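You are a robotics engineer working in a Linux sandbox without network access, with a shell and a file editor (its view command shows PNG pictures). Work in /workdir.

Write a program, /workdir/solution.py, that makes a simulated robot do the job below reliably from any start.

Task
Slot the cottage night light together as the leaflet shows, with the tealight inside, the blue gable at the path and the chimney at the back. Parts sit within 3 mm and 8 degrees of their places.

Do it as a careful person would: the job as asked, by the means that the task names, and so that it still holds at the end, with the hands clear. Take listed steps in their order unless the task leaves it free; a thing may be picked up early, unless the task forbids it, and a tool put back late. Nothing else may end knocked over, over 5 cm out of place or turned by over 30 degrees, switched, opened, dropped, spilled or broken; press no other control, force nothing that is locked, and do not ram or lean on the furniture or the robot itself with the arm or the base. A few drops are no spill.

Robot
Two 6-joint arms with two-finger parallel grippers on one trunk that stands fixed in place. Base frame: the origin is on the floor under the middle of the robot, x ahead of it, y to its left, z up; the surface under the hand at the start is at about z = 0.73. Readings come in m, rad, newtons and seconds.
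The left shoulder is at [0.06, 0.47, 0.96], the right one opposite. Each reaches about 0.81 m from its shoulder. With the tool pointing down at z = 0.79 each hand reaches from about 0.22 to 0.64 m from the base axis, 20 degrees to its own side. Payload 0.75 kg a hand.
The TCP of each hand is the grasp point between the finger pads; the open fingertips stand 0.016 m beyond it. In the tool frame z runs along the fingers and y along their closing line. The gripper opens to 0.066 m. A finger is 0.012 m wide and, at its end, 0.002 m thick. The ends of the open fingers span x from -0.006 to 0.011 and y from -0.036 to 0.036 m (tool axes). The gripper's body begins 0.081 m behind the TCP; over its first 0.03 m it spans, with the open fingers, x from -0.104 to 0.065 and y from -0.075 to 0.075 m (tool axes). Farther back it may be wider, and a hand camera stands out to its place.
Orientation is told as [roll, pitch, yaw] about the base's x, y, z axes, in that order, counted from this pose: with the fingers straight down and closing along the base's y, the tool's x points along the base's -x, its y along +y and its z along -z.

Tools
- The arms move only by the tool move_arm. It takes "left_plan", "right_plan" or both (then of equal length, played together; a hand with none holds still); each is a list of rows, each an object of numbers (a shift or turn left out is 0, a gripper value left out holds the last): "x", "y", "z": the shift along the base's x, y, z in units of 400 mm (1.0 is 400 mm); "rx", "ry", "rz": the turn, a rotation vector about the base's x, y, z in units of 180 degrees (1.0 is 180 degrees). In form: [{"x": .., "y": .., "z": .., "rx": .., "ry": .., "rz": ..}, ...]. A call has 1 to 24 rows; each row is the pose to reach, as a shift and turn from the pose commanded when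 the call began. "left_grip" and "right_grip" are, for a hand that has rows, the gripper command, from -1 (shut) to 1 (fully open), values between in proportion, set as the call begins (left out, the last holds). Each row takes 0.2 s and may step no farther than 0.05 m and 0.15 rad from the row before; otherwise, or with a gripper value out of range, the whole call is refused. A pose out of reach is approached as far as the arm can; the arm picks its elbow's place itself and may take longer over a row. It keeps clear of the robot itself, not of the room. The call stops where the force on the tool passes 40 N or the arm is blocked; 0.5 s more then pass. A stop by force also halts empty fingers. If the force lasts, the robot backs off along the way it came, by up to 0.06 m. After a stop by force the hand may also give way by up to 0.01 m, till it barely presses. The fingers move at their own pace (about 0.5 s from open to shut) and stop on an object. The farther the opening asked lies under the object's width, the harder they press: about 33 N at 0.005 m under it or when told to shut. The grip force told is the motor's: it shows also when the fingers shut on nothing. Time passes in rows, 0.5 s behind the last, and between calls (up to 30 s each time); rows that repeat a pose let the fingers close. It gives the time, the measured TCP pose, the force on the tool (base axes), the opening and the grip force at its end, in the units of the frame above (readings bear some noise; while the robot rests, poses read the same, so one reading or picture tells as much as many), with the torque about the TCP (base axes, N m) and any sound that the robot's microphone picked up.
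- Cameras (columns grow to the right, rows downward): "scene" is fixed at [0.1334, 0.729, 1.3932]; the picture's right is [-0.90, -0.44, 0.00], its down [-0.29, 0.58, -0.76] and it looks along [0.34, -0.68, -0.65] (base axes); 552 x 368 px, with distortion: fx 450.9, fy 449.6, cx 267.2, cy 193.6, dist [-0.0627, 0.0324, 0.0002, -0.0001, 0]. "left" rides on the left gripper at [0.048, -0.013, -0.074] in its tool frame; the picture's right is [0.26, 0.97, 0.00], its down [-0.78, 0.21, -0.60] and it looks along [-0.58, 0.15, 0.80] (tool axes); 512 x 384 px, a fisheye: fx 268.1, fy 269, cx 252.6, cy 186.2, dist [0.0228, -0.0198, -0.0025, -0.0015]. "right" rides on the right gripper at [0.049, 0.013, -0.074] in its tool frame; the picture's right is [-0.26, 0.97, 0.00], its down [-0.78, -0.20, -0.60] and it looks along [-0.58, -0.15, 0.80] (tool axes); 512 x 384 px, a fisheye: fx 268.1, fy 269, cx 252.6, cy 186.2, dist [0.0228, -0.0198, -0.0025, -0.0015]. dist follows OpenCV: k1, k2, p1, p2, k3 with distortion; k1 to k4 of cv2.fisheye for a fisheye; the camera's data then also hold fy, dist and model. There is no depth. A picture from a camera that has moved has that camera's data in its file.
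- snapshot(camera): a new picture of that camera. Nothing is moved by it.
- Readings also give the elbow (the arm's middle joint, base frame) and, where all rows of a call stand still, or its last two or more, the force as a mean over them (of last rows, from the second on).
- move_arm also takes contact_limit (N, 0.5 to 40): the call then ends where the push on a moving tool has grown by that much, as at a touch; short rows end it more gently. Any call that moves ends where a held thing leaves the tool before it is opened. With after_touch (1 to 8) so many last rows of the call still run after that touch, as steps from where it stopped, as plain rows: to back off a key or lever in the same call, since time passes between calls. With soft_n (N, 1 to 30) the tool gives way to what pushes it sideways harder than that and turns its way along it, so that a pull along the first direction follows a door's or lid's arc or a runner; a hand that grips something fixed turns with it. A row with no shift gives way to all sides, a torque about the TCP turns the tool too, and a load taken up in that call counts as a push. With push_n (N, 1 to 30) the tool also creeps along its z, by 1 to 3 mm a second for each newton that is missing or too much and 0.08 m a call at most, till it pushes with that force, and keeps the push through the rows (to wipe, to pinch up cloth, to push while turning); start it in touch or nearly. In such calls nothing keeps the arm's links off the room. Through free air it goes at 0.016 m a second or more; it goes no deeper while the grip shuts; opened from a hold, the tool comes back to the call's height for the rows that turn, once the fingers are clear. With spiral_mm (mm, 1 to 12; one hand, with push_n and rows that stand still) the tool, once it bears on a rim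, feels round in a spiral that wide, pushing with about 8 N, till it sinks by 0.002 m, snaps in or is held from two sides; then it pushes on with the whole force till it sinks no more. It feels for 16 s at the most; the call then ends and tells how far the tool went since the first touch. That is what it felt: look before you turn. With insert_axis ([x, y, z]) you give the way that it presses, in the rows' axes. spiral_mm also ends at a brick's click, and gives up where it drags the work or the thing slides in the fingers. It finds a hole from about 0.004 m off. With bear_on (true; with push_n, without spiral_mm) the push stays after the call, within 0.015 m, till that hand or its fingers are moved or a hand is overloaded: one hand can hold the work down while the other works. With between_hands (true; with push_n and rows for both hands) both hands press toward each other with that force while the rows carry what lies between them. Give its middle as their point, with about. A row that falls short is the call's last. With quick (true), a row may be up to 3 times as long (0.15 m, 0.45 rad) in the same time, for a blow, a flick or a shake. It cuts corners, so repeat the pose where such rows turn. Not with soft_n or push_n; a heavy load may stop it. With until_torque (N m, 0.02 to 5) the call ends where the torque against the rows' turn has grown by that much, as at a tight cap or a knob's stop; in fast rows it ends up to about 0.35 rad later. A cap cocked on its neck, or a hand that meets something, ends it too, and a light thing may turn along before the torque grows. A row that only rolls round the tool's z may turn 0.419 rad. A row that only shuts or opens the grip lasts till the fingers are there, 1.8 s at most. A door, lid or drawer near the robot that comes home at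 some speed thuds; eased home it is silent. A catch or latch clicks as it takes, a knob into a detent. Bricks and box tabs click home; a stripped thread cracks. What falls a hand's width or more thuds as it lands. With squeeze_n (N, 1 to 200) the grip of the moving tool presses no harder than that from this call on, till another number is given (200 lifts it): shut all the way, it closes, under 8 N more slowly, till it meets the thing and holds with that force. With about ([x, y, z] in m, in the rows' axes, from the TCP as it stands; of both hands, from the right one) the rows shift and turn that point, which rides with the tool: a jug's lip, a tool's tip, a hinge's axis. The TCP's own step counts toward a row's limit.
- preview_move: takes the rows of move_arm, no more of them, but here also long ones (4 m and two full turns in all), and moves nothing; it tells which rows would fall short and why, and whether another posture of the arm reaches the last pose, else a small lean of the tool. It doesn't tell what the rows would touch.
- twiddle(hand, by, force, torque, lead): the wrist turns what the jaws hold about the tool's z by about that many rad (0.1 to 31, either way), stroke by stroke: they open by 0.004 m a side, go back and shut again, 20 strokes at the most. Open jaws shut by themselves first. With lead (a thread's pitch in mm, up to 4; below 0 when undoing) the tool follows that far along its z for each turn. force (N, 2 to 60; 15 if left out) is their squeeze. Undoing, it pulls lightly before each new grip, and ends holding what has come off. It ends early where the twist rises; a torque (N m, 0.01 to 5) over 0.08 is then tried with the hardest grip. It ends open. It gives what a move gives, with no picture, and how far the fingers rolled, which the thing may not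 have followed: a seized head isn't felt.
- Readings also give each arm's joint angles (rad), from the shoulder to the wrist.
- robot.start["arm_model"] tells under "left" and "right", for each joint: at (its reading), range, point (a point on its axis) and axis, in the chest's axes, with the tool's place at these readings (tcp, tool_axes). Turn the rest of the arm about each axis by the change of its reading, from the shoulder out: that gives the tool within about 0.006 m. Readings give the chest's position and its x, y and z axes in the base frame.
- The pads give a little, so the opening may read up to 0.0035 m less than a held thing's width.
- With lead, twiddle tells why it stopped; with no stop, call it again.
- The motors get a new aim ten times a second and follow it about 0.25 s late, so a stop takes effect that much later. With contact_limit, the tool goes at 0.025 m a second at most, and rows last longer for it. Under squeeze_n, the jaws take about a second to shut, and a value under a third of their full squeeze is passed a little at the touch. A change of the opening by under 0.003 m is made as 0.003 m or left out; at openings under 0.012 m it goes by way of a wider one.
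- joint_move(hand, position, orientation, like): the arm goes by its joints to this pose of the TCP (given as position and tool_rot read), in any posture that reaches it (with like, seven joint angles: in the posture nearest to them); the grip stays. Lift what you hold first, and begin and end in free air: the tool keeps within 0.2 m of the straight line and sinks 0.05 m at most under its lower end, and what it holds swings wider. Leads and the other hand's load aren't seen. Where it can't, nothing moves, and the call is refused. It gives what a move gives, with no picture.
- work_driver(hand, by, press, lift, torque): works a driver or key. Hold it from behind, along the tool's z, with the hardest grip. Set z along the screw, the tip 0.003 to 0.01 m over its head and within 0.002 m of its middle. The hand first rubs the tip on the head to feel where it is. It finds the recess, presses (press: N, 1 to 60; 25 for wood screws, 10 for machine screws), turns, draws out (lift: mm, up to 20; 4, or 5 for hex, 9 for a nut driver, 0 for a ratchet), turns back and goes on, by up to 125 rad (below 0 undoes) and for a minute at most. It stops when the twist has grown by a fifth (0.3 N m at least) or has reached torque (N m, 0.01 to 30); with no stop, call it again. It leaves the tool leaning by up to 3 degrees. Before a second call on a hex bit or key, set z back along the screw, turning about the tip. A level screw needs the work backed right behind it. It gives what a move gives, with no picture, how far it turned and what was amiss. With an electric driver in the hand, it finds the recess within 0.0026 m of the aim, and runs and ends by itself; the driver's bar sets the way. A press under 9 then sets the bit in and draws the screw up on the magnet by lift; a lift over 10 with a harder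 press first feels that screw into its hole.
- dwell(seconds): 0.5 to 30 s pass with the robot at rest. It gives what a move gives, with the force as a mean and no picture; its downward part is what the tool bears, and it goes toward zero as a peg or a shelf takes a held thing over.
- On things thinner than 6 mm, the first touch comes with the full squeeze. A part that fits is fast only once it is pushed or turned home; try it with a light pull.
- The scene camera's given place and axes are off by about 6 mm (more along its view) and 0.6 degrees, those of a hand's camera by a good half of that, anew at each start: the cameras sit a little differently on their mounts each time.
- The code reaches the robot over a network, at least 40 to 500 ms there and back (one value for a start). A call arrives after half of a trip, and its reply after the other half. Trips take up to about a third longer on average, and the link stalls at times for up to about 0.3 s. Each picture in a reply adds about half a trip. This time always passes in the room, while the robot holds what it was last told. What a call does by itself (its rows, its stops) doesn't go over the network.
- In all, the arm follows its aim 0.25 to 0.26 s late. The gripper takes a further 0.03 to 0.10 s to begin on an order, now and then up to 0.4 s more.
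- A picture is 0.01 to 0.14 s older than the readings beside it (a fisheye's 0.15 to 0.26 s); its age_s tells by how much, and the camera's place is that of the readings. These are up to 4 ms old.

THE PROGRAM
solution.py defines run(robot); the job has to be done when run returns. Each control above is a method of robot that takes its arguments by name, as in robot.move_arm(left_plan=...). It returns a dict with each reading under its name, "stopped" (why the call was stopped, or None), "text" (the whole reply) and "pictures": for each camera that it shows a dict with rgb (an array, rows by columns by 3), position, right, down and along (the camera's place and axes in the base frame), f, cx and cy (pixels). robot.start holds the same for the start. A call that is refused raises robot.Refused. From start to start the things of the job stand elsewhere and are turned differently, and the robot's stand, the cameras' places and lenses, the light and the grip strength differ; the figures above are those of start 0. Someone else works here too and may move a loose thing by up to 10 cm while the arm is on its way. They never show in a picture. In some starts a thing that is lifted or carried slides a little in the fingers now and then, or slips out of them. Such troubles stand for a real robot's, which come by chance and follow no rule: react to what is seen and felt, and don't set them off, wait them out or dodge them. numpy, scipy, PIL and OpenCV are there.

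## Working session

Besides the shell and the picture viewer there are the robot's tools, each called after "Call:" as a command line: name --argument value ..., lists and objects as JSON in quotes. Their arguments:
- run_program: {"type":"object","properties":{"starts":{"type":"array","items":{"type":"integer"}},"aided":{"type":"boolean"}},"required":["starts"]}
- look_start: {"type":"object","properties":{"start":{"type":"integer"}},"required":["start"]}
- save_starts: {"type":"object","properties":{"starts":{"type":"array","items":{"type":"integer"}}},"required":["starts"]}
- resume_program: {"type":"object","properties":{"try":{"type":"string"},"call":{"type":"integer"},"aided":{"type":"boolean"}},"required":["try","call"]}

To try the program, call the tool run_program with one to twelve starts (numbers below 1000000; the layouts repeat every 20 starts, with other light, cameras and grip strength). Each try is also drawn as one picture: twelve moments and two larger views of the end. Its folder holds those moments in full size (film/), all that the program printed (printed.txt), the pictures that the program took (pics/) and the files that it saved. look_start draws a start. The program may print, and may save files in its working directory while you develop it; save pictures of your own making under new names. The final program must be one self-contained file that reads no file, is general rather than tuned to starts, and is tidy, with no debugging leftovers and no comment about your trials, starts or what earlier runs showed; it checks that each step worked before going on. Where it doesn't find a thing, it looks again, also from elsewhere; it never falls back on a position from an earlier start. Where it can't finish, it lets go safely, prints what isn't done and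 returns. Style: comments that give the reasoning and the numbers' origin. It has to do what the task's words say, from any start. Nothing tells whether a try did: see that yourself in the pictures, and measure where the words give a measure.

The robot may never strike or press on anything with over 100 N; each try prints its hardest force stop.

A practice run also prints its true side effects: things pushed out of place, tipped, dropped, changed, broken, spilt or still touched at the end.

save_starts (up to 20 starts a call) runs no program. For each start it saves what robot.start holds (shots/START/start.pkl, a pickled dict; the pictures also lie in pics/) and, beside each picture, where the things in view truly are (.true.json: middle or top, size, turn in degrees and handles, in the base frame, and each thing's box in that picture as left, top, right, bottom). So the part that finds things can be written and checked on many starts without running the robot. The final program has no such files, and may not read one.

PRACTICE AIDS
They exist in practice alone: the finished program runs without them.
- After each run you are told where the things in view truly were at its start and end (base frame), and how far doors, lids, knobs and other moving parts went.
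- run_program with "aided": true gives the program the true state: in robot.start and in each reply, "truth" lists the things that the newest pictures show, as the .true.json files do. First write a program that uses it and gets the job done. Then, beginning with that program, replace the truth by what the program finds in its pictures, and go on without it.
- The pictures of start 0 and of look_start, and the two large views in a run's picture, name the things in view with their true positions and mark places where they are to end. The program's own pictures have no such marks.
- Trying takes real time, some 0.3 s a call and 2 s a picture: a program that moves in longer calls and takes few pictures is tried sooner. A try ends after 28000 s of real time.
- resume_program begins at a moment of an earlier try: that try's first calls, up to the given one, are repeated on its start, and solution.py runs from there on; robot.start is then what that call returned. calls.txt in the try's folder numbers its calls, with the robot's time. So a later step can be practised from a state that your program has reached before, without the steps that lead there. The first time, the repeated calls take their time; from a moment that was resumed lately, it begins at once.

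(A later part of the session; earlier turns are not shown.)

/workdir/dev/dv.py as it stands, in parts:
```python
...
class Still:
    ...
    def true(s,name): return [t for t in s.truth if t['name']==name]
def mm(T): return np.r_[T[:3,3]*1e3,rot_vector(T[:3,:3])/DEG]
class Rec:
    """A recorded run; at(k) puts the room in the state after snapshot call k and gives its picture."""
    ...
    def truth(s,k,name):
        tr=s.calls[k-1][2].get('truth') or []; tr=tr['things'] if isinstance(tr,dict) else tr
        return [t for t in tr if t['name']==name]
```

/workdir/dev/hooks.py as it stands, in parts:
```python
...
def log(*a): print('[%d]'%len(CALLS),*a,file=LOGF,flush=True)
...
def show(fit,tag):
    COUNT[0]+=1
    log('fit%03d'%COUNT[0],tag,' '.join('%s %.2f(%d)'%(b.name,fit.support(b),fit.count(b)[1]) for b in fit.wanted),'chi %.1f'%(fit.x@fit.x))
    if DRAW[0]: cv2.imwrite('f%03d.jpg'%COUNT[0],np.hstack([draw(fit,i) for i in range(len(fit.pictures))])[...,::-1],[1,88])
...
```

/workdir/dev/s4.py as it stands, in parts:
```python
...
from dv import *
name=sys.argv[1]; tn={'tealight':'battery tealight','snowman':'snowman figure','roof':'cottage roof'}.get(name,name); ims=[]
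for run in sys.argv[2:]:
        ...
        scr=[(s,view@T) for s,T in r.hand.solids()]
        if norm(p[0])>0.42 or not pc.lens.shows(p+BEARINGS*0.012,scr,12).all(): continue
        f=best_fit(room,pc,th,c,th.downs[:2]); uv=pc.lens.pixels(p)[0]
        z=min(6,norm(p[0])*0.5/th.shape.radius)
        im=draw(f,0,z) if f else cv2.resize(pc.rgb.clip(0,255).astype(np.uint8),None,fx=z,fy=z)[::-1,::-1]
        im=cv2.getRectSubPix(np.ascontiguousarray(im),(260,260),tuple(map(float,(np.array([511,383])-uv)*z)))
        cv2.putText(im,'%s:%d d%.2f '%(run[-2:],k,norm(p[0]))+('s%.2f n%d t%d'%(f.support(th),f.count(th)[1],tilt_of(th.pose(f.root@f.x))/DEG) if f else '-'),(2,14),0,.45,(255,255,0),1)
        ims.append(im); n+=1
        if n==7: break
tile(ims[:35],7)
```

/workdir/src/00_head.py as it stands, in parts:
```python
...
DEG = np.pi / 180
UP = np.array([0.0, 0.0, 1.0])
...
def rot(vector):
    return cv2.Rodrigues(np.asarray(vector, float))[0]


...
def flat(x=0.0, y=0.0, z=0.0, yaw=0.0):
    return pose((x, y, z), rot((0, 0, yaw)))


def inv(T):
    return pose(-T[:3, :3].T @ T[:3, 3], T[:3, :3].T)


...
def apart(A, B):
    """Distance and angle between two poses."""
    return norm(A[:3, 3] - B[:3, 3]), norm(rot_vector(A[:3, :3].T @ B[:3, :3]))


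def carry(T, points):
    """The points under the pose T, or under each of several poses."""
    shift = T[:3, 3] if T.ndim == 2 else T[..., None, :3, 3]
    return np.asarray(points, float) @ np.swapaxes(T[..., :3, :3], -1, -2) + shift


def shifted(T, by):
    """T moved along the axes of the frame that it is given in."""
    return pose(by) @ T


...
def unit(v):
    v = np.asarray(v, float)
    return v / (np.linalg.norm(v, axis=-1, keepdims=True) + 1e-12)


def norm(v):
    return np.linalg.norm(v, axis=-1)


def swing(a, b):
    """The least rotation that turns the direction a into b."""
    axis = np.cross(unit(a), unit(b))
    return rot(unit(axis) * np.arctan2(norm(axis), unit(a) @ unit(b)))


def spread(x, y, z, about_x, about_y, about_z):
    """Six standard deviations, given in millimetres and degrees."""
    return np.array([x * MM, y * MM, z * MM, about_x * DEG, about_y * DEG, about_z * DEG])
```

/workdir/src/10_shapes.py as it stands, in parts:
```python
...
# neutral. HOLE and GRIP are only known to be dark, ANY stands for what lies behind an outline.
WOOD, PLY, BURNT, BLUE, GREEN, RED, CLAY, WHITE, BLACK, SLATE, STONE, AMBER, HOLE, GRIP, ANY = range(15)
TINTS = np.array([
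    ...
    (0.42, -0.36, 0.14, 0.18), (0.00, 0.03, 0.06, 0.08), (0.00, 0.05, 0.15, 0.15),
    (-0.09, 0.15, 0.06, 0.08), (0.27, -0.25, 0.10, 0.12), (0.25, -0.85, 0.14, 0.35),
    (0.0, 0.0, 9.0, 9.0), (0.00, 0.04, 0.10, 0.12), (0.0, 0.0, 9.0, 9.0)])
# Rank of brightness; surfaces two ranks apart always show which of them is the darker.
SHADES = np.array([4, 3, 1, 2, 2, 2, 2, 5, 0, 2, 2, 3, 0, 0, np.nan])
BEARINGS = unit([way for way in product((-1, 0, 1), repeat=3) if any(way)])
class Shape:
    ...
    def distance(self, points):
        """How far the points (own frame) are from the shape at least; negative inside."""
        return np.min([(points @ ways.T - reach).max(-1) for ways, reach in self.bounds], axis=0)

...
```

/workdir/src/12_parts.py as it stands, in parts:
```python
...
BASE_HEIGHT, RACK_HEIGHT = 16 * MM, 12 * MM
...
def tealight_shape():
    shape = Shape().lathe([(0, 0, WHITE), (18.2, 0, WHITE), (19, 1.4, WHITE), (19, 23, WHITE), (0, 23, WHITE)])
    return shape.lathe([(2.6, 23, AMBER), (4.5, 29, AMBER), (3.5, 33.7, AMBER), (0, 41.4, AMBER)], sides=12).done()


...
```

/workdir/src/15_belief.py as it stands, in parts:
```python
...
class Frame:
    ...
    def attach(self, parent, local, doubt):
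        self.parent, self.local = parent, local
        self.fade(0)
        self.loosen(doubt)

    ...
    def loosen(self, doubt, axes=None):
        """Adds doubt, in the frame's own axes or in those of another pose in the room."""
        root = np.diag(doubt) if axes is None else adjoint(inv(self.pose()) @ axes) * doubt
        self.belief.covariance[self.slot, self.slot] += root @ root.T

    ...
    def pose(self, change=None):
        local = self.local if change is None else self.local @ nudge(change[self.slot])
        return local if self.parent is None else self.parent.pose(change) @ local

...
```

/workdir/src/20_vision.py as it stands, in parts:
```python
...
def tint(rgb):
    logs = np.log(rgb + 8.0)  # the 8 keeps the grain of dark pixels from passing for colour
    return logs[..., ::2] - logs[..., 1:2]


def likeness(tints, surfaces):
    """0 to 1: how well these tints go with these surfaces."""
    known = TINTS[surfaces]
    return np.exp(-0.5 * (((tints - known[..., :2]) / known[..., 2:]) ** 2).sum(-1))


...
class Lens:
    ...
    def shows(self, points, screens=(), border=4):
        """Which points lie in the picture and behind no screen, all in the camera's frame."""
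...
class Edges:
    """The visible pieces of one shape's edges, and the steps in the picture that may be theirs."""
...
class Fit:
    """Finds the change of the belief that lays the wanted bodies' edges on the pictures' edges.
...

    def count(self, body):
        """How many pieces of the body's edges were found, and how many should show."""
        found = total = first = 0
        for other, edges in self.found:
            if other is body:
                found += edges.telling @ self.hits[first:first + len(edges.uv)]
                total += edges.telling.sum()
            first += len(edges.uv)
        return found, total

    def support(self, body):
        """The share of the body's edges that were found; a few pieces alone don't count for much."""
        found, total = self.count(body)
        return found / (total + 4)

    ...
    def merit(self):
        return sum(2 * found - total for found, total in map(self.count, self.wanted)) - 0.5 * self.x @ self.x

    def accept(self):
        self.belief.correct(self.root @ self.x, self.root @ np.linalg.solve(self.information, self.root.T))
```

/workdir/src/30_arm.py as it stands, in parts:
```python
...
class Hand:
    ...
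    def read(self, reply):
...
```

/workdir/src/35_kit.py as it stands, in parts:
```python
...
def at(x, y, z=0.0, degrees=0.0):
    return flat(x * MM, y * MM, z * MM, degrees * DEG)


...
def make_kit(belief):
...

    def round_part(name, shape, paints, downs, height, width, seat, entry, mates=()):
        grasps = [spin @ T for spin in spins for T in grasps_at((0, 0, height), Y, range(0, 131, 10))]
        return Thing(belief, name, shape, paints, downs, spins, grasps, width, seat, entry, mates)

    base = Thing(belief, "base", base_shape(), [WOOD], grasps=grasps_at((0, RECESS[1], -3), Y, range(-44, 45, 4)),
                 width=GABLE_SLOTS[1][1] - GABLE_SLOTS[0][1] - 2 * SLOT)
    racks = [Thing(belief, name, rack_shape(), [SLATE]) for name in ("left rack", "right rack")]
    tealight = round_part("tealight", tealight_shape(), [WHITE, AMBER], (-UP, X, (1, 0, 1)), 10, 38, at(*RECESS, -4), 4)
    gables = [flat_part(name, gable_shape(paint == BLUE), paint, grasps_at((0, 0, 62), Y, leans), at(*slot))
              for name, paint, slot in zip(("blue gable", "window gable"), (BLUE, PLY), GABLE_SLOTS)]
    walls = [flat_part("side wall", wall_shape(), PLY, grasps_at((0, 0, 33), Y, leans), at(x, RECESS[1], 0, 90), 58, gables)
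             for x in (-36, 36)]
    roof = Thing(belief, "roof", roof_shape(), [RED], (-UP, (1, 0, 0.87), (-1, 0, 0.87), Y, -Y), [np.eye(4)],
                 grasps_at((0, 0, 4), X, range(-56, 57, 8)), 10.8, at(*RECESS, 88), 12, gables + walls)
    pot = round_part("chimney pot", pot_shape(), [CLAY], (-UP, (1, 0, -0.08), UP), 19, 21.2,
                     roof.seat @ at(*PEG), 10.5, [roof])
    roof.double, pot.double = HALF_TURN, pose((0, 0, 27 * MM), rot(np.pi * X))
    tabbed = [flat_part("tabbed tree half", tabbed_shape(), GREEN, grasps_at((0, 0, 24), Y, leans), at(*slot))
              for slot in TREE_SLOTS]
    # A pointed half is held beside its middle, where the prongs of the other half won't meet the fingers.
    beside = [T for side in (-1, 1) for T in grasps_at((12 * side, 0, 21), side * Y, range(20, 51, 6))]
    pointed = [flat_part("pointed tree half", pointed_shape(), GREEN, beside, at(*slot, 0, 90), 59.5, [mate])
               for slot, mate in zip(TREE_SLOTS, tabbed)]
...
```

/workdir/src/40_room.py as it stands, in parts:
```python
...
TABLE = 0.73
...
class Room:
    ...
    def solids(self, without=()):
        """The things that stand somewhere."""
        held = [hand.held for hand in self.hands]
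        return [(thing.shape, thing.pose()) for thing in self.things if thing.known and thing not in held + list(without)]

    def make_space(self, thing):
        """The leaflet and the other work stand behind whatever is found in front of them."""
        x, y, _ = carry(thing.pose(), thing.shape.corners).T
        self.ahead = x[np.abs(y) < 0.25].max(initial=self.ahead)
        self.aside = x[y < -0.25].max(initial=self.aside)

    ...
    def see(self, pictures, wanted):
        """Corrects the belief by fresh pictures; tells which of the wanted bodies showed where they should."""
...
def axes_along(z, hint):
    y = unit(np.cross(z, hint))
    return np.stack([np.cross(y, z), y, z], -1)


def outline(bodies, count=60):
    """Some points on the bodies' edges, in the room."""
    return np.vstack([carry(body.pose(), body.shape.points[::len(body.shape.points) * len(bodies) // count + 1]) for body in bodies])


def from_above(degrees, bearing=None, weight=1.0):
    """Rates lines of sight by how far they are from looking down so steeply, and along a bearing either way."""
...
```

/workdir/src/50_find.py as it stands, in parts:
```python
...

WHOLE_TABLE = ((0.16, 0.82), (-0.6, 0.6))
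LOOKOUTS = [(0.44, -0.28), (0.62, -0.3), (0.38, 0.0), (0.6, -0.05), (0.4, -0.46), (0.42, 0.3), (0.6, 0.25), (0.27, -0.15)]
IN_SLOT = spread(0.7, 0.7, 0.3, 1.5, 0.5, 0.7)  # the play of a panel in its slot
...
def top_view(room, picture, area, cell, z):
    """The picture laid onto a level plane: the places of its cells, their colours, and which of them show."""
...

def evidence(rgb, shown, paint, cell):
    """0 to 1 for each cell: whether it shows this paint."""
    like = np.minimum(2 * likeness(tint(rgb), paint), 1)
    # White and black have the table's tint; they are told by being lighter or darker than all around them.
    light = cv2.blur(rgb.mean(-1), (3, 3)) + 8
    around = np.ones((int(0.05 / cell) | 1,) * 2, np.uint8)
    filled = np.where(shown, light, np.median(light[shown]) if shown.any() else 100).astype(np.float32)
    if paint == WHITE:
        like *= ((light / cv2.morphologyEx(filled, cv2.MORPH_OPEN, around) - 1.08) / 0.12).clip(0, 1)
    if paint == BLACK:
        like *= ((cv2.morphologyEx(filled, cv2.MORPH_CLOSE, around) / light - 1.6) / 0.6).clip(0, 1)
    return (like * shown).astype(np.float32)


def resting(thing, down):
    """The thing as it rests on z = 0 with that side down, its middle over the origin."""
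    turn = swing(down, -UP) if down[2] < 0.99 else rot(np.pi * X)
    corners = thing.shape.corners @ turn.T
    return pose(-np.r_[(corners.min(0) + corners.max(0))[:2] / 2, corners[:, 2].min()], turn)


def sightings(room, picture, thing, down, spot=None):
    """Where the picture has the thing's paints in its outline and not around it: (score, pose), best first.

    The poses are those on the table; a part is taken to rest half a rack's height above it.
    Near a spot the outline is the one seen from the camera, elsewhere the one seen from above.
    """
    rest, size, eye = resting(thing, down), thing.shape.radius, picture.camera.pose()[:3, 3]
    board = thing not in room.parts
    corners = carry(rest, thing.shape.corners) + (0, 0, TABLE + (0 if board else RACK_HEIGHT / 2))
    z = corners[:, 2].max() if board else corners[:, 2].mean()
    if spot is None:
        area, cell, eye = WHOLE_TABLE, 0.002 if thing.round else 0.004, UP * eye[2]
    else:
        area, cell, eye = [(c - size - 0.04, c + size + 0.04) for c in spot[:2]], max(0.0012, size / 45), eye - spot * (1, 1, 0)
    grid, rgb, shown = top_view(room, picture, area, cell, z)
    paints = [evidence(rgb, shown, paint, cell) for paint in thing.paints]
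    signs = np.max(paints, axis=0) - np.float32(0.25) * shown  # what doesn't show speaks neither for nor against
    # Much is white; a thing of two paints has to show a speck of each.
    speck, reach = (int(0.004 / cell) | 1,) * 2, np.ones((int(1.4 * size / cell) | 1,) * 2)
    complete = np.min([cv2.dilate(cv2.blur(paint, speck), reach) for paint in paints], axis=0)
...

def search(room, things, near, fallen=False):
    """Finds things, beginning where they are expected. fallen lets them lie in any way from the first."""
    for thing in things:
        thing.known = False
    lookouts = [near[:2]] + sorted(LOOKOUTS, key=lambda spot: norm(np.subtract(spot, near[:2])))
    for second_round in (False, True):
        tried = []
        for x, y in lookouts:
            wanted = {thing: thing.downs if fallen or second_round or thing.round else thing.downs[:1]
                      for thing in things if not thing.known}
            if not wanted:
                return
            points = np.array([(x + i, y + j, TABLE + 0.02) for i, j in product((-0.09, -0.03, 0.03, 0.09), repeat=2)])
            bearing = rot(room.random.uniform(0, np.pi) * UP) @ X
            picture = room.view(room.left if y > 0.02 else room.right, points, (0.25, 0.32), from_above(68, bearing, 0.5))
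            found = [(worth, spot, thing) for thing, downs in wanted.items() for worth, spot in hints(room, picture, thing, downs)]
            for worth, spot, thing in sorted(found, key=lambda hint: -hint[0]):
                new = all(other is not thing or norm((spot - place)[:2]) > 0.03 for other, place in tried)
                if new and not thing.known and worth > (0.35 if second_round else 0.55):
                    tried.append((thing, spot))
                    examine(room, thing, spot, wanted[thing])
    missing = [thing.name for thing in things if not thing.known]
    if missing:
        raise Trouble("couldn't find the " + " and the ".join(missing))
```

View /workdir/v/a.png

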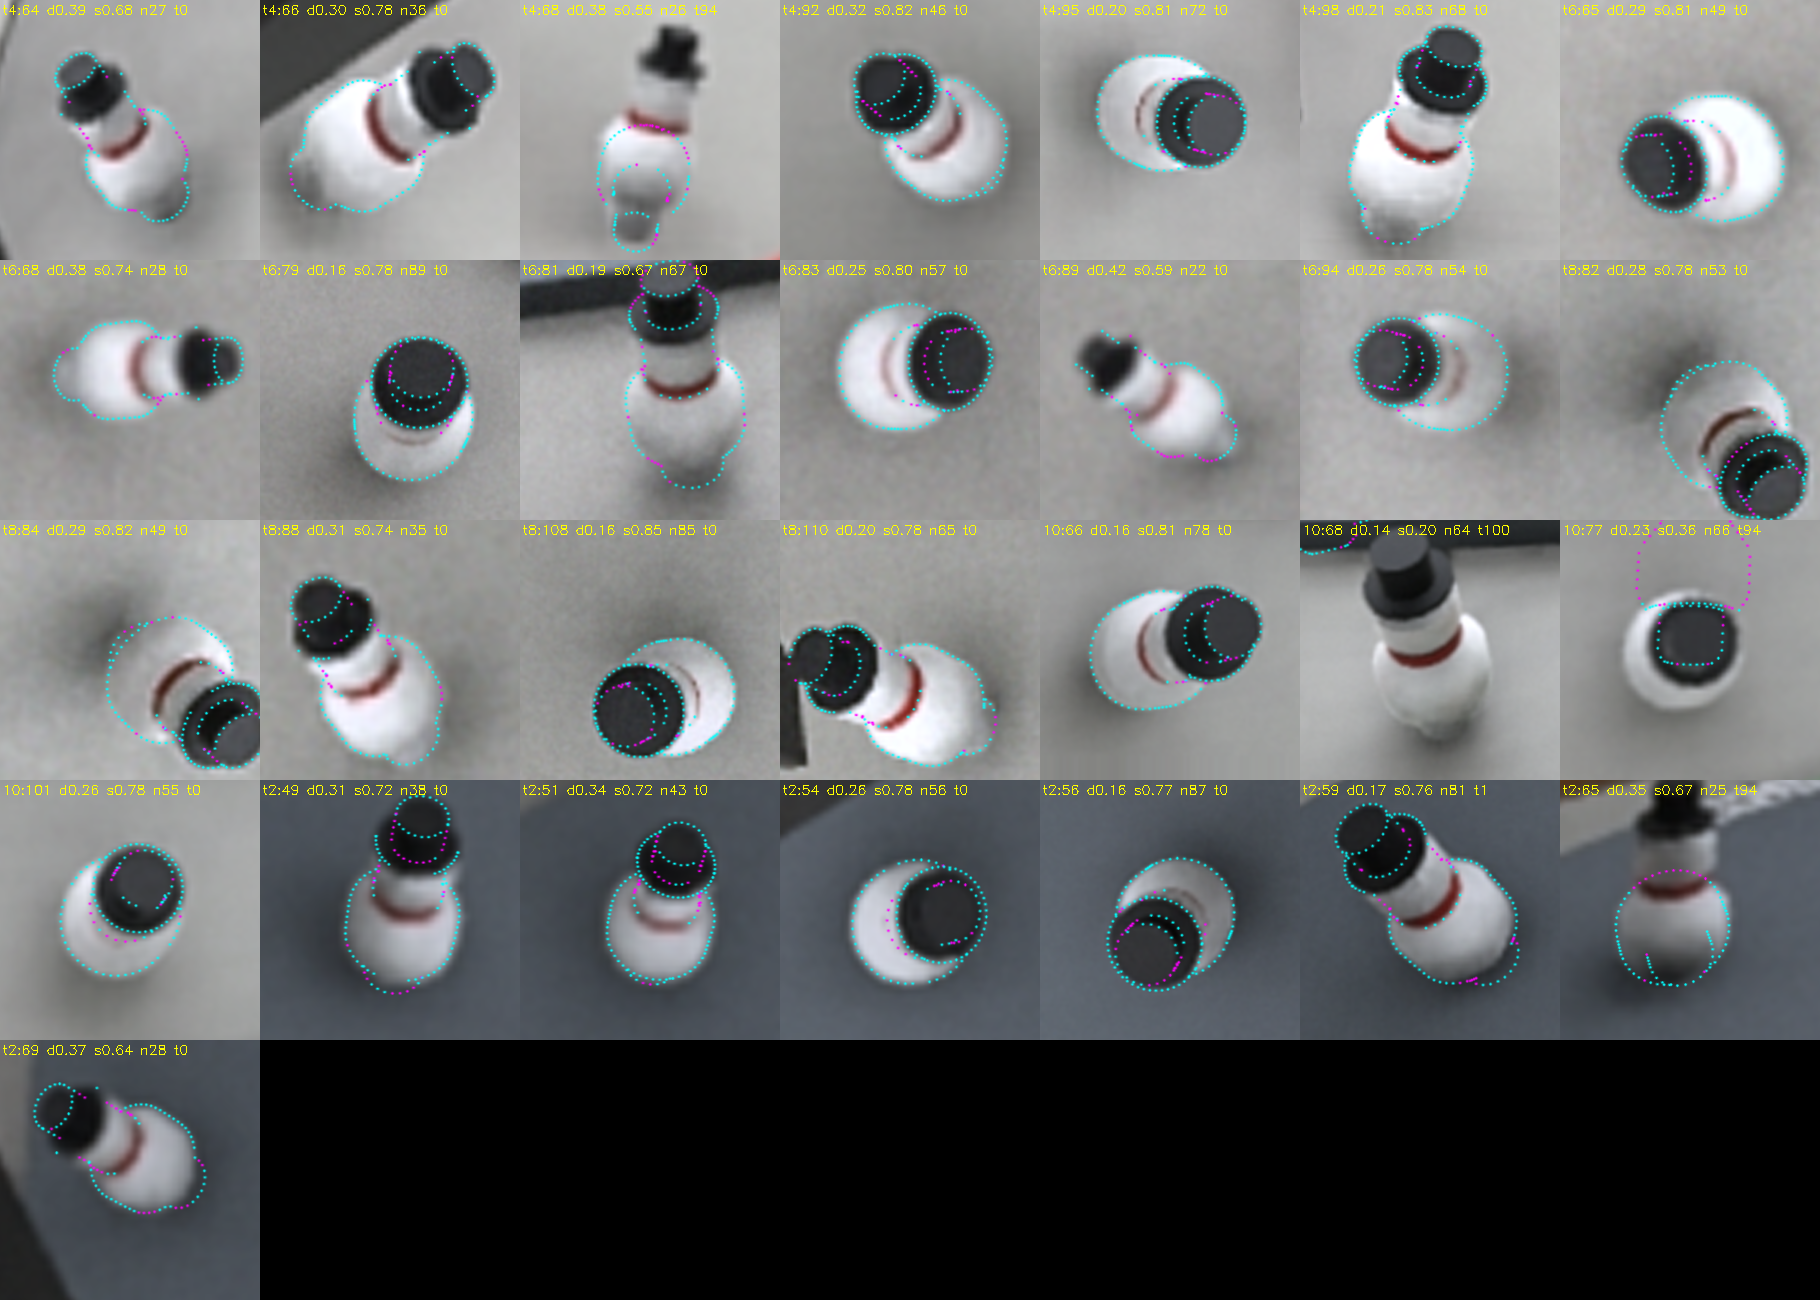

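```bash
cd /workdir; python - <<'EOF'
import sys; sys.path.insert(0,'dev')
from dv import *
r=Rec('011'); r.at(175); print(mm(inv(r.room.racks[1].pose())@r.thing('snowman').pose()))
s=Still(2); print(s.true('snowman figure'),s.true('roof board'))
EOF
python - <<'EOF'
p='/workdir/src/50_find.py'; s=open(p).read()
a=s.index('def evidence'); b=s.index('def search')
s=s[:a]+'''def evidence(rgb, shown, paint, cell):
    """For each cell 0.75 where it has this paint, -0.25 where it has another, and 0 where it doesn't show."""
    like = np.minimum(2 * likeness(tint(rgb), paint), 1)
    if paint in (WHITE, BLACK):
        # They have the table's tint, and are told by being lighter or darker than most around them.
        light = rgb.mean(-1).clip(0, 255).astype(np.uint8)
        light[~shown] = np.median(light[shown])
        ratio = (light + 8.0) / (cv2.medianBlur(light, int(0.07 / cell) | 1) + 8.0)
        like *= ((ratio - 1.06) / 0.12 if paint == WHITE else (0.8 - ratio) / 0.15).clip(0, 1)
    return ((like - 0.25) * shown).astype(np.float32)


def resting(thing, down):
    """The thing as it rests on z = 0 with that side down, its middle over the origin."""
    turn = swing(down, -UP) if down[2] < 0.99 else rot(np.pi * X)
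    corners = thing.shape.corners @ turn.T
    return pose(-np.r_[(corners.min(0) + corners.max(0))[:2] / 2, corners[:, 2].min()], turn)


def sightings(room, picture, thing, down, spot):
    """Poses near a spot where the picture has each of the thing's paints in its place and not around it.

    Gives (score, pose), best first. A part is taken to rest half a rack's height above the table.
    """
    board, size, shape = thing not in room.parts, thing.shape.radius, thing.shape
    rest = shifted(resting(thing, down), (TABLE + (0 if board else RACK_HEIGHT / 2)) * UP)
    z, cell = carry(rest, np.zeros(3) if board else shape.middle)[2], max(0.0012, size / 35)
    eye = picture.camera.pose()[:3, 3] - spot * (1, 1, 0)
    grid, rgb, shown = top_view(room, picture, [(c - 1.5 * size - 0.045, c + 1.5 * size + 0.045) for c in spot[:2]], cell, z)
    if shown.mean() < 0.1:
        return []
    signs = [evidence(rgb, shown, paint, cell) for paint in thing.paints]
    patches = [carry(rest, shape.points[(shape.surfaces == paint).any(1)]) for paint in thing.paints]
    ring = max(3, int(0.2 * size / cell))
    found = []
    for yaw in [0] if thing.round and abs(down[2]) > 0.9 else np.arange(0, 180, 6) if board else np.arange(0, 360, 15):
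        rays = [carry(at(0, 0, 0, yaw), patch) - eye for patch in patches]
        cells = [np.round((eye + ray * (z - eye[2]) / ray[:, 2:])[:, 1::-1] / cell).astype(np.int32) for ray in rays]
        half = np.abs(np.vstack(cells)).max() + ring + 1
        covered, scores = np.zeros((2 * half + 1,) * 2, np.uint8), 0
        for sign, corners in list(zip(signs, cells))[::-1]:  # a later paint lies on top of an earlier one
            inside = cv2.fillConvexPoly(0 * covered, cv2.convexHull(corners + half), 1) & ~covered
            covered = covered | inside
            outside = cv2.dilate(inside, np.ones((2 * ring + 1,) * 2, np.uint8)) & ~covered
            template = inside / (inside.sum() + 1) - outside / (outside.sum() + 1)
            scores = scores + cv2.filter2D(sign, -1, template, borderType=cv2.BORDER_CONSTANT) / len(signs)
        for _ in range(2):
            i, j = np.unravel_index(np.argmax(scores), scores.shape)
            if scores[i, j] > 0.2:
                found.append((scores[i, j], flat(*grid[i, j, :2], 0, yaw * DEG) @ rest))
            cv2.circle(scores, (int(j), int(i)), int(half), 0, -1)
    return sorted(found, key=lambda sighting: -sighting[0])


def distinct(poses, count, distance, angle):
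    """The first few poses that differ from each other by so much."""
    kept = []
    for T in poses:
        if len(kept) < count and all(d > distance or a > angle for d, a in (apart(T, other) for other in kept)):
            kept.append(T)
    return kept


def floor(room, points):
    """The height of the table, or of a board on it, under each point."""
    heights = np.full(len(points), TABLE)
    for board in room.racks + [room.base]:
        if board.known:
            over = (np.abs(carry(inv(board.pose()), points)[:, :2]) < board.shape.corners.max(0)[:2]).all(1)
            heights[over] = TABLE - board.shape.corners[:, 2].min()
    return heights


def laid_down(room, thing, T):
    """The pose that the thing takes when it is let down from T; on a board's edge it leans."""
    points = carry(T, thing.shape.probes)
    heights, middle = floor(room, points), points.mean(0)
    if np.ptp(heights) > 0:
        # It rests on that face of its hull, with the floor taken off, that lies under its middle.
        planes = ConvexHull(points - middle - heights[:, None] * UP).equations
        planes = planes[planes[:, 2] < -0.5]
        T = pose(middle, swing(-planes[np.argmax(-planes[:, 3] / planes[:, 2]), :3], UP)) @ shifted(T, -middle)
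    return shifted(T, (heights - carry(T, thing.shape.probes)[:, 2]).max() * UP)


def stand(room, thing, T, across=3.5, around=7):
    """Puts the thing at a pose where it rests, with so many millimetres and degrees of doubt."""
    points = carry(T, thing.shape.probes)
    parent, doubt = room.table, spread(across, across, 0.6, 1, 1, around)
    if thing not in room.parts:
        doubt = spread(8, 8, 0.5, 0.4, 0.4, 3)
    elif np.ptp(floor(room, points)) > 0:
        doubt = spread(across, across, 2.5, 5, 5, around)
    elif points[:, 2].min() > TABLE + RACK_HEIGHT / 2:
        parent = min(room.racks + [room.base], key=lambda board: board.shape.distance(carry(inv(board.pose()), points)).min())
    thing.attach(parent, inv(parent.pose()) @ T, np.zeros(6))
    thing.loosen(doubt, pose(thing.middle()))


def guesses(room, picture, thing, spot, downs):
    """The poses in which the thing may rest near a spot."""
    sighted = [T for down in downs
               for T in distinct([T for _, T in sightings(room, picture, thing, down, spot)], 2, 0.015, 0.45)]
    if thing not in room.parts:
        return [T @ twin for T in sighted for twin in thing.twins]
    poses = []
    for T in sighted:
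        # It may be just on or just off a board. Whatever height that gives, it stays on its line of sight.
        middle, ray = carry(T, thing.shape.middle), picture.camera.pose()[:3, 3] - carry(T, thing.shape.middle)
        options = [laid_down(room, thing, shifted(T, 0.008 * way)) for way in (0 * X, X, -X, Y, -Y)]
        options += [shifted(option, -thing.entry * UP) for option in options[:1] if thing.name == "snowman"]  # in a rack's hole
        offsets = [middle - carry(option, thing.shape.middle) for option in options]
        poses += distinct([shifted(option, by - by[2] * ray / ray[2]) for option, by in zip(options, offsets)], 4, 0.004, 0.17)
    return [T for T in poses if carry(T, thing.shape.corners)[:, 2].min() > TABLE - 0.004]


def best_fit(room, picture, thing, spot, downs):
    """Tries the thing, a rack along with its panels, in the ways that it may lie near the spot; leaves it at the best."""
    panels = [part for part, (rack, _) in room.slots.items() if rack is thing]
    for part in panels:
        part.attach(thing, room.slots[part][1], IN_SLOT)
    best, place = None, None
    for T, seed in product(guesses(room, picture, thing, spot, downs), (0, 1)):
        stand(room, thing, T)
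        fit = Fit([picture], [thing] + panels, seed)
        if fit.count(thing)[1] > 12 and (best is None or fit.merit() > best.merit()):
            best, place = fit, T
    if best:
        stand(room, thing, place)
    return best


def worth(fit, thing):
    """From 0 to 1: how sure it is that the fit has found this thing. Each of its paints has to show."""
    return min(fit.support(thing), *(0.35 + fit.support(thing, paint) for paint in thing.paints)) if fit else 0


def agreement(room, picture, thing, T):
    """Pieces of edge that show where the pose T puts them, less those that don't."""
    view = inv(picture.camera.pose())
    screens = room.solids([thing]) + [solid for hand in room.hands for solid in hand.solids()] + [(thing.shape, T)]
    edges = Edges(picture, thing.shape, view @ T, [(shape, view @ place) for shape, place in screens])
    if not len(edges.uv):
        return 0
    edges.search(3)
    return edges.telling @ np.where((edges.scores * (np.abs(edges.offsets) < 1.2)).max(1) > 0.15, 1, -1)


def confirm(room, hand, thing, distances, picture):
    """Looks from the side: that shows how high the thing lies and, for roof and pot, which way round."""
    lead = 0.0
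    for look in range(5):
        if thing.double is not None:
            lead += agreement(room, picture, thing, thing.pose()) - agreement(room, picture, thing, thing.pose() @ thing.double)
            if lead < 0:
                thing.attach(thing.parent, thing.local @ thing.double, spread(2, 2, 2, 2, 2, 2))
                room.see([picture], [thing])
                lead = -lead
        if look == 4 or look and (thing.double is None or lead > 15):  # the few edges that differ have all shown once
            break
        bearing = rot(room.random.uniform(0, np.pi) * UP) @ X
        picture = room.view(hand, outline([thing]), distances, from_above(35 if thing.double is not None else 45, bearing), [thing])
        if not room.see([picture], [thing]):
            return False
    return True


def examine(room, thing, spot, downs):
    """Takes a close look at a spot; tells whether the thing is there."""
    hand = room.left if spot[1] > 0.02 else room.right
    size = thing.shape.radius
    distances = (0.13 + 0.6 * size, 0.18 + size)
    picture = room.view(hand, spot + size * BEARINGS[BEARINGS[:, 2] >= 0] * (0.8, 0.8, 0.2), distances, from_above(72))
    fit = best_fit(room, picture, thing, spot, downs)
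    if worth(fit, thing) < 0.6:  # the best of many tries needs more than an expected place does
        return False
    fit.accept()
    for body in fit.wanted:
        body.known = True
    if thing in room.parts:
        sight = unit(thing.middle() - hand.camera.pose()[:3, 3])
        thing.loosen(spread(0, 0, 3, 0, 0, 0), pose(thing.middle(), axes_along(sight, X)))
        thing.known = confirm(room, hand, thing, distances, picture)
    if thing.known:
        room.make_space(thing)
    return thing.known


def hints(room, picture, thing, downs):
    """Spots that may be the thing, each with its worth."""
    eye, step = picture.camera.pose()[:3, 3], 0.08 + thing.shape.radius
    tiles = np.array(list(product(np.arange(0.22, 0.8, step), np.arange(-0.56, 0.6, step), [TABLE])))
    tiles = tiles[picture.lens.shows(carry(inv(picture.camera.pose()), tiles), border=-60) & (norm(tiles - eye) < 0.45)]
    sighted = [one for tile in tiles for down in downs[:2] for one in sightings(room, picture, thing, down, tile)]
    spots = []
    for T in distinct([pose(carry(T, thing.shape.middle)) for _, T in sorted(sighted, key=lambda one: -one[0])], 4, step / 2, 1):
        fit = best_fit(room, picture, thing, T[:3, 3], downs)
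        if fit:
            spots.append((worth(fit, thing), carry(thing.pose(fit.root @ fit.x), thing.shape.middle)))
    return spots


'''+s[b:]
s=s.replace("WHOLE_TABLE = ((0.16, 0.82), (-0.6, 0.6))\n","")
s=s.replace("""            found = [(worth, spot, thing) for thing, downs in wanted.items() for worth, spot in hints(room, picture, thing, downs)]
            for worth, spot, thing in sorted(found, key=lambda hint: -hint[0]):""","""            found = [(*hint, thing) for thing, downs in wanted.items() for hint in hints(room, picture, thing, downs)]
            for sure, spot, thing in sorted(found, key=lambda hint: -hint[0]):""").replace("and worth > (0.35","and sure > (0.35")
open(p,'w').write(s)
p='/workdir/src/20_vision.py'; s=open(p).read()
s=s.replace('''    def count(self, body):
        """How many pieces of the body's edges were found, and how many should show."""''','''    def count(self, body, paint=None):
        """How many pieces of the body's edges, or of those of one paint, were found, and how many should show."""''')
s=s.replace('''                found += edges.telling @ self.hits[first:first + len(edges.uv)]
                total += edges.telling.sum()''','''                weights = edges.telling if paint is None else edges.telling * (edges.surfaces == paint).any(1)
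                found += weights @ self.hits[first:first + len(edges.uv)]
                total += weights.sum()''')
s=s.replace("def support(self, body):","def support(self, body, paint=None):").replace("found, total = self.count(body)\n        return found / (total + 4)","found, total = self.count(body, paint)\n        return found / (total + 4)")
open(p,'w').write(s)
p='/workdir/src/10_shapes.py'; s=open(p).read()
s=s.replace("STONE, AMBER, HOLE, GRIP, ANY = range(15)","STONE, AMBER, FLAME, HOLE, GRIP, ANY = range(16)")
s=s.replace("(0.25, -0.85, 0.14, 0.35),\n    (0.0, 0.0, 9.0, 9.0),","(0.25, -0.85, 0.14, 0.35),\n    (0.14, -0.58, 0.10, 0.20), (0.0, 0.0, 9.0, 9.0),")
s=s.replace("2, 2, 3, 0, 0, np.nan]","2, 2, 3, 4, 0, 0, np.nan]")
open(p,'w').write(s)
p='/workdir/src/12_parts.py'; s=open(p).read()
s=s.replace("[(2.6, 23, AMBER), (4.5, 29, AMBER), (3.5, 33.7, AMBER), (0, 41.4, AMBER)]","[(2.6, 23, FLAME), (4.5, 29, FLAME), (3.5, 33.7, FLAME), (0, 41.4, FLAME)]")
open(p,'w').write(s)
p='/workdir/src/35_kit.py'; s=open(p).read()
s=s.replace("[WHITE, AMBER], (-UP, X, (1, 0, 1))","[WHITE, FLAME], (-UP, X)")
open(p,'w').write(s)
EOF
cd /workdir; sed -i 's/%(f.support(th),f.count/%(worth(f,th),f.count/' dev/s4.py; time python dev/s4.py tealight 012_start4 012_start6 012_start8 012_start10 011_start2
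```

```text
[ 74.67 -69.9    2.45  -0.3    0.77  78.62]
[{'name': 'snowman figure', 'centre': [0.371, -0.415, 0.759], 'size': [0.022, 0.022, 0.051], 'yaw': -80.0, 'tilt': 0, 'foot_top_z': [0.734, 0.785], 'box': [434, 243, 445, 252]}] []
real	0m21.446s
user	0m39.575s
sys	0m0.321s
```

View /workdir/v/a.png

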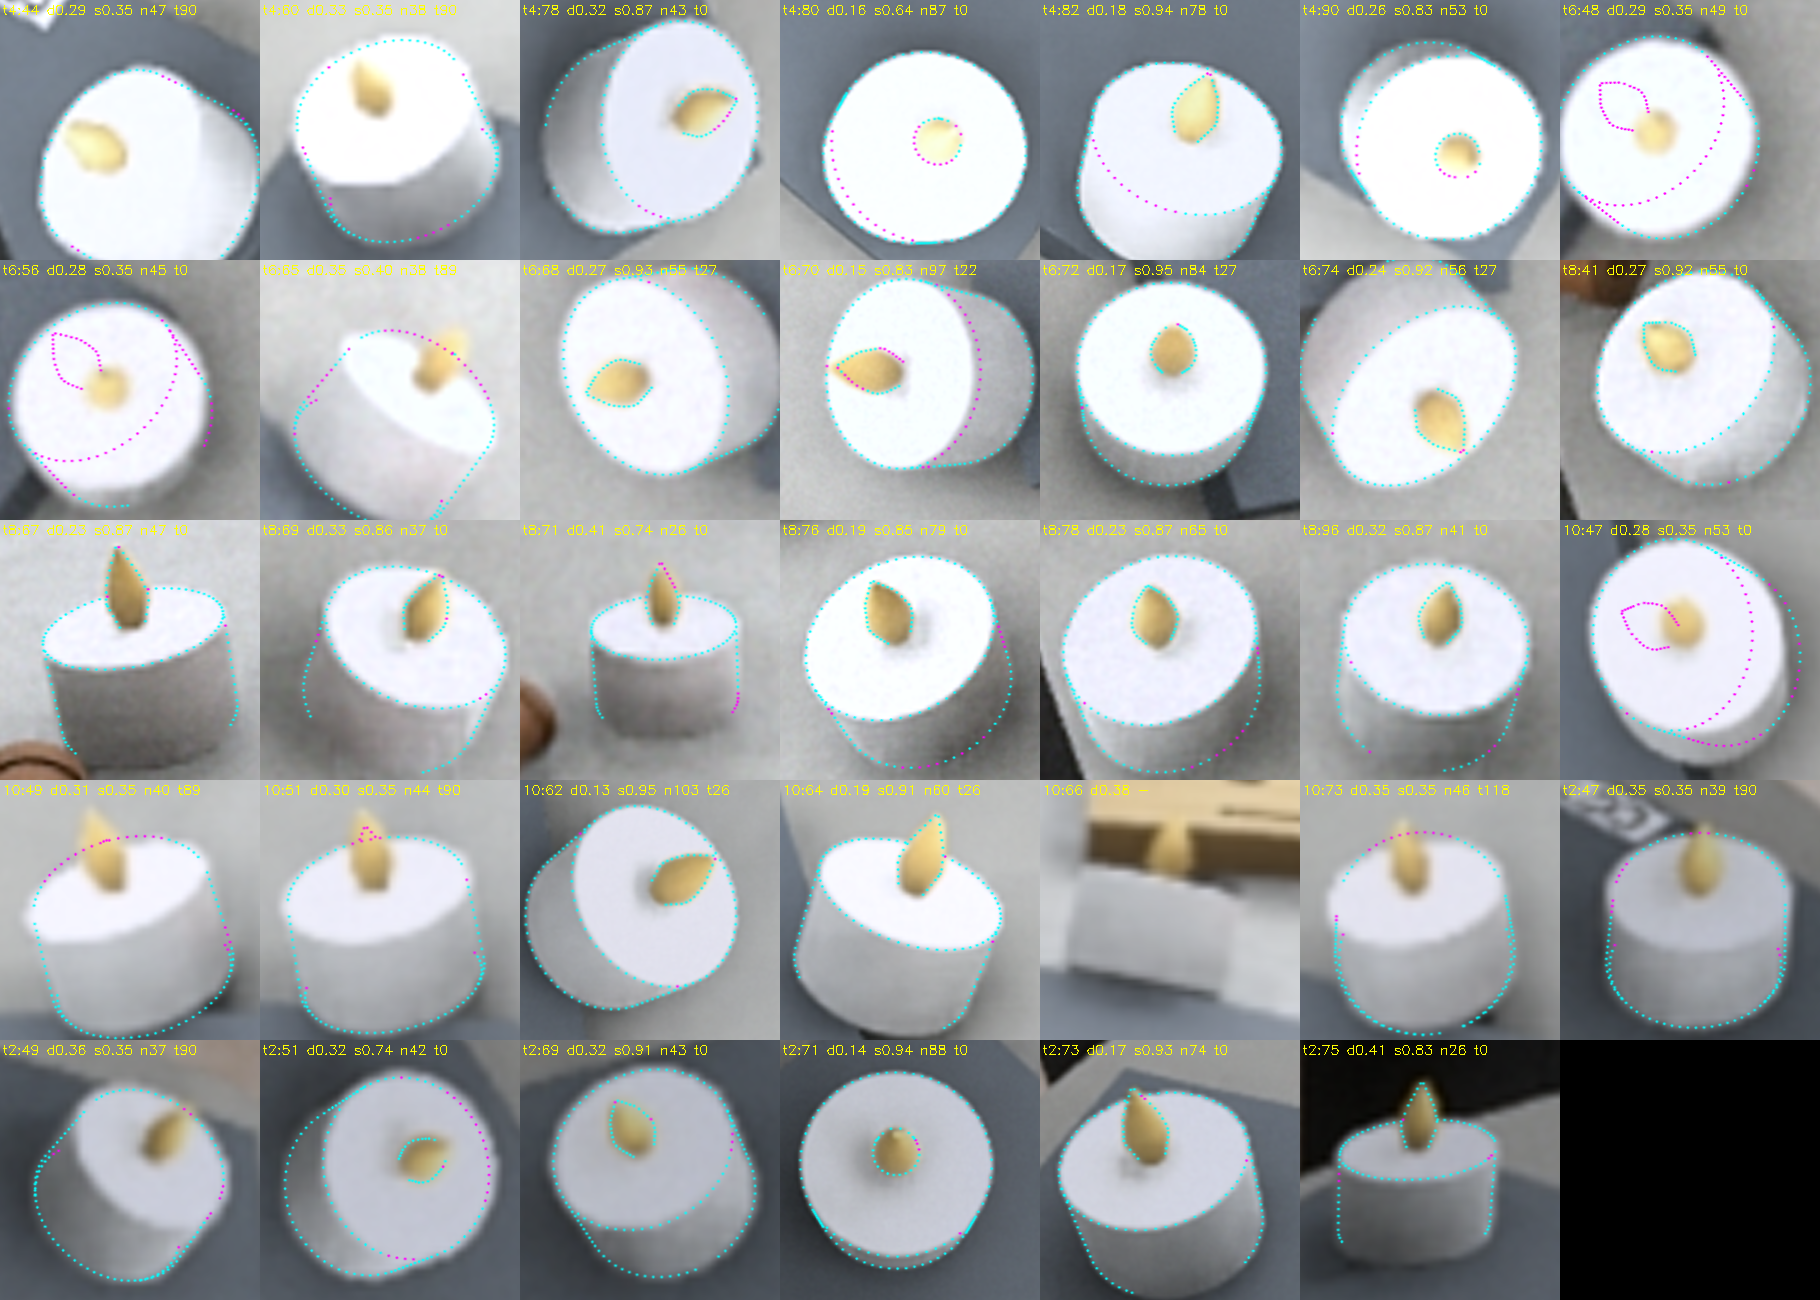

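```bash
cd /workdir; python - <<'EOF'
p='/workdir/src/50_find.py'; s=open(p).read()
s=s.replace('''        options += [shifted(option, -thing.entry * UP) for option in options[:1] if thing.name == "snowman"]  # in a rack's hole
''','''        if thing.round:  # a peg may be in a rack's hole
            options.append(shifted(options[0], thing.shape.corners[:, 2].min() * UP))
''')
s=s.replace("""    best, place = None, None
""","""    best, place, most = None, None, -np.inf
""").replace("""        if fit.count(thing)[1] > 12 and (best is None or fit.merit() > best.merit()):
            best, place = fit, T
""","""        merit = fit.merit() + 100 * worth(fit, thing)
        if fit.count(thing)[1] > 12 and merit > most:
            best, place, most = fit, T, merit
""").replace("0.35 + fit.support(thing, paint)","0.4 + fit.support(thing, paint)")
open(p,'w').write(s)
EOF
cat > dev/s5.py <<'EOF'
from dv import *
TN={'tealight':'battery tealight','snowman':'snowman figure','roof':'cottage roof'}
for run in sys.argv[1:]:
    r=Rec(run); room=r.room; st=Still(int(r.dir.split('start')[1]))
    ks=[int(l[1:l.index(']')]) for l in open(r.dir+'/log.txt') if ('hints' in l or 'sighted' in l) and 'rack' not in l and 'base' not in l]
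    for k in sorted(set(ks))[:6]:
        out='%s:%d'%(run[-2:],k); t=time.time()
        for name in ('tealight','chimney pot','snowman','roof'):
            pc=r.at(k); th=r.thing(name); th.known=False; tn=TN.get(name,name)
            c=np.array(([t for k in r.R['states'] for t in r.truth(k,tn)]+st.true(tn))[0]['centre'])
            view=inv(pc.camera.pose()); p=carry(view,c[None]); vis=norm(p[0])<.45 and pc.lens.shows(p+BEARINGS*0.01,[(s,view@T) for s,T in r.hand.solids()],8).all()
            H=hints(room,pc,th,th.downs if th.round else th.downs[:1])
            good=max([w for w,q in H if norm(q-c)<.02],default=0); bad=max([(w,tuple((q[:2]*1e3).round())) for w,q in H if norm(q-c)>=.02],default=(0,))
            out+=' | %s %s %.2f/%.2f%s'%(name[:4],'V' if vis else '-',good,bad[0],'(%d,%d)'%bad[1] if bad[0]>.5 else '')
        print(out,'%.0fs'%(time.time()-t),flush=True)
EOF
export OMP_NUM_THREADS=1 OPENBLAS_NUM_THREADS=1; (python dev/s5.py 012_start4 012_start6 011_start2 > v/o1.txt &  python dev/s5.py 012_start8 012_start10 > v/o2.txt; wait); cat v/o1.txt v/o2.txt
```

```text
t4:64 | teal - 0.00/0.40 | chim V 0.88/0.33 | snow V 0.00/0.67(653,-157) | roof - 0.88/0.00 12s
t4:78 | teal V 0.88/0.00 | chim V 0.87/0.00 | snow - 0.00/0.42 | roof V 0.92/0.00 10s
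t4:84 | teal - 0.00/0.63(696,-614) | chim - 0.00/0.63(611,-586) | snow - 0.00/0.64(743,-573) | roof - 0.52/0.00 9s
t4:88 | teal - 0.00/0.00 | chim V 0.90/0.00 | snow - 0.00/0.54(517,-338) | roof - 0.00/0.00 5s
t4:90 | teal V 0.88/0.00 | chim V 0.83/0.00 | snow - 0.00/0.27 | roof - 0.17/0.00 10s
t4:92 | teal - 0.00/0.48 | chim - 0.00/0.43 | snow V 0.82/0.40 | roof - 0.00/0.00 9s
t6:68 | teal V 0.93/0.40 | chim - 0.00/0.00 | snow V 0.72/0.47 | roof - 0.92/0.00 10s
t6:83 | teal - 0.50/0.29 | chim - 0.00/0.00 | snow V 0.81/0.40 | roof - 0.89/0.00 10s
t6:89 | teal - 0.00/0.60(754,-668) | chim - 0.00/0.59(673,-637) | snow V 0.59/0.55(789,-621) | roof - 0.00/0.17 8s
t6:94 | teal - 0.00/0.50(708,-579) | chim - 0.00/0.00 | snow V 0.78/0.36 | roof - 0.00/0.00 7s
t6:96 | teal - 0.87/0.46 | chim - 0.00/0.00 | snow - 0.00/0.58(341,-294) | roof V 0.91/0.00 8s
t6:99 | teal V 0.92/0.45 | chim V 0.88/0.00 | snow - 0.00/0.58(364,-165) | roof V 0.92/0.00 11s
t2:54 | teal - 0.90/0.40 | chim - 0.00/0.00 | snow V 0.77/0.42 | roof V 0.95/0.00 11s
t2:56 | teal - 0.00/0.43 | chim V 0.67/0.00 | snow V 0.77/0.49 | roof - 0.00/0.00 8s
t2:61 | teal - 0.00/0.32 | chim V 0.77/0.00 | snow - 0.00/0.35 | roof V 0.73/0.00 9s
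t2:65 | teal - 0.00/0.47 | chim V 0.80/0.37 | snow V 0.67/0.41 | roof V 0.56/0.00 10s
t2:67 | teal - 0.00/0.40 | chim - 0.00/0.46 | snow - 0.00/0.34 | roof - 0.00/0.00 7s
t2:69 | teal V 0.91/0.39 | chim - 0.00/0.00 | snow V 0.67/0.57(292,-334) | roof - 0.77/0.00 12s
t8:62 | teal - 0.00/0.42 | chim V 0.88/0.00 | snow - 0.00/0.52(381,-110) | roof V 0.87/0.00 9s
t8:73 | teal - 0.00/0.51(592,-92) | chim - 0.00/0.00 | snow - 0.00/0.53(229,-162) | roof V 0.89/0.00 9s
t8:80 | teal - 0.00/0.50 | chim - 0.00/0.51(673,-633) | snow - 0.00/0.62(788,-615) | roof - 0.89/0.00 10s
t8:90 | teal - 0.00/0.64(705,-545) | chim - 0.00/0.00 | snow - 0.00/0.42 | roof - 0.00/0.00 8s
t8:96 | teal V 0.83/0.30 | chim V 0.68/0.00 | snow - 0.00/0.59(308,-294) | roof V 0.93/0.00 9s
t8:98 | teal - 0.88/0.40 | chim - 0.00/0.34 | snow - 0.00/0.46 | roof - 0.00/0.00 9s
10:55 | teal V 0.92/0.30 | chim V 0.80/0.00 | snow - 0.00/0.32 | roof V 0.94/0.00 9s
10:73 | teal V 0.70/0.39 | chim - 0.00/0.00 | snow - 0.00/0.43 | roof V 0.81/0.00 9s
10:75 | teal - 0.00/0.39 | chim - 0.00/0.00 | snow - 0.00/0.56(718,-144) | roof V 0.67/0.00 8s
10:77 | teal V 0.66/0.40 | chim V 0.90/0.00 | snow V 0.84/0.52(316,-419) | roof V 0.88/0.00 9s
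10:79 | teal V 0.92/0.40 | chim - 0.00/0.00 | snow - 0.00/0.29 | roof - 0.00/0.00 7s
10:81 | teal V 0.90/0.41 | chim - 0.00/0.45 | snow - 0.00/0.48 | roof - 0.00/0.00 10s
```

```bash
cd /workdir; python - <<'EOF'
p='/workdir/src/50_find.py'; s=open(p).read()
s=s.replace("sure > (0.35 if second_round else 0.55)","sure > (0.45 if second_round else 0.62)")
s=s.replace("""        if not room.see([picture], [thing]):
            return False
    return True""","""        if not room.see([picture], [thing]) or worth(Fit([picture], [thing]), thing) < 0.55:
            return False
    return True""")
open(p,'w').write(s)
EOF
sed -i 's/z=min(6,norm(p\[0\])\*0.5\/th.shape.radius)/z=min(6,norm(p[0])*0.62\/th.shape.radius)*1.45/; s/(260,260)/(380,380)/; s/tile(ims\[:35\],7)/tile(ims[:15],5)/; s/if n==7/if n==3/; s/norm(p\[0\])>0.42/norm(p[0])>0.26/' dev/s4.py; python dev/s4.py roof 012_start4 012_start6 012_start8 012_start10 011_start2
```

```text
(no output)
```

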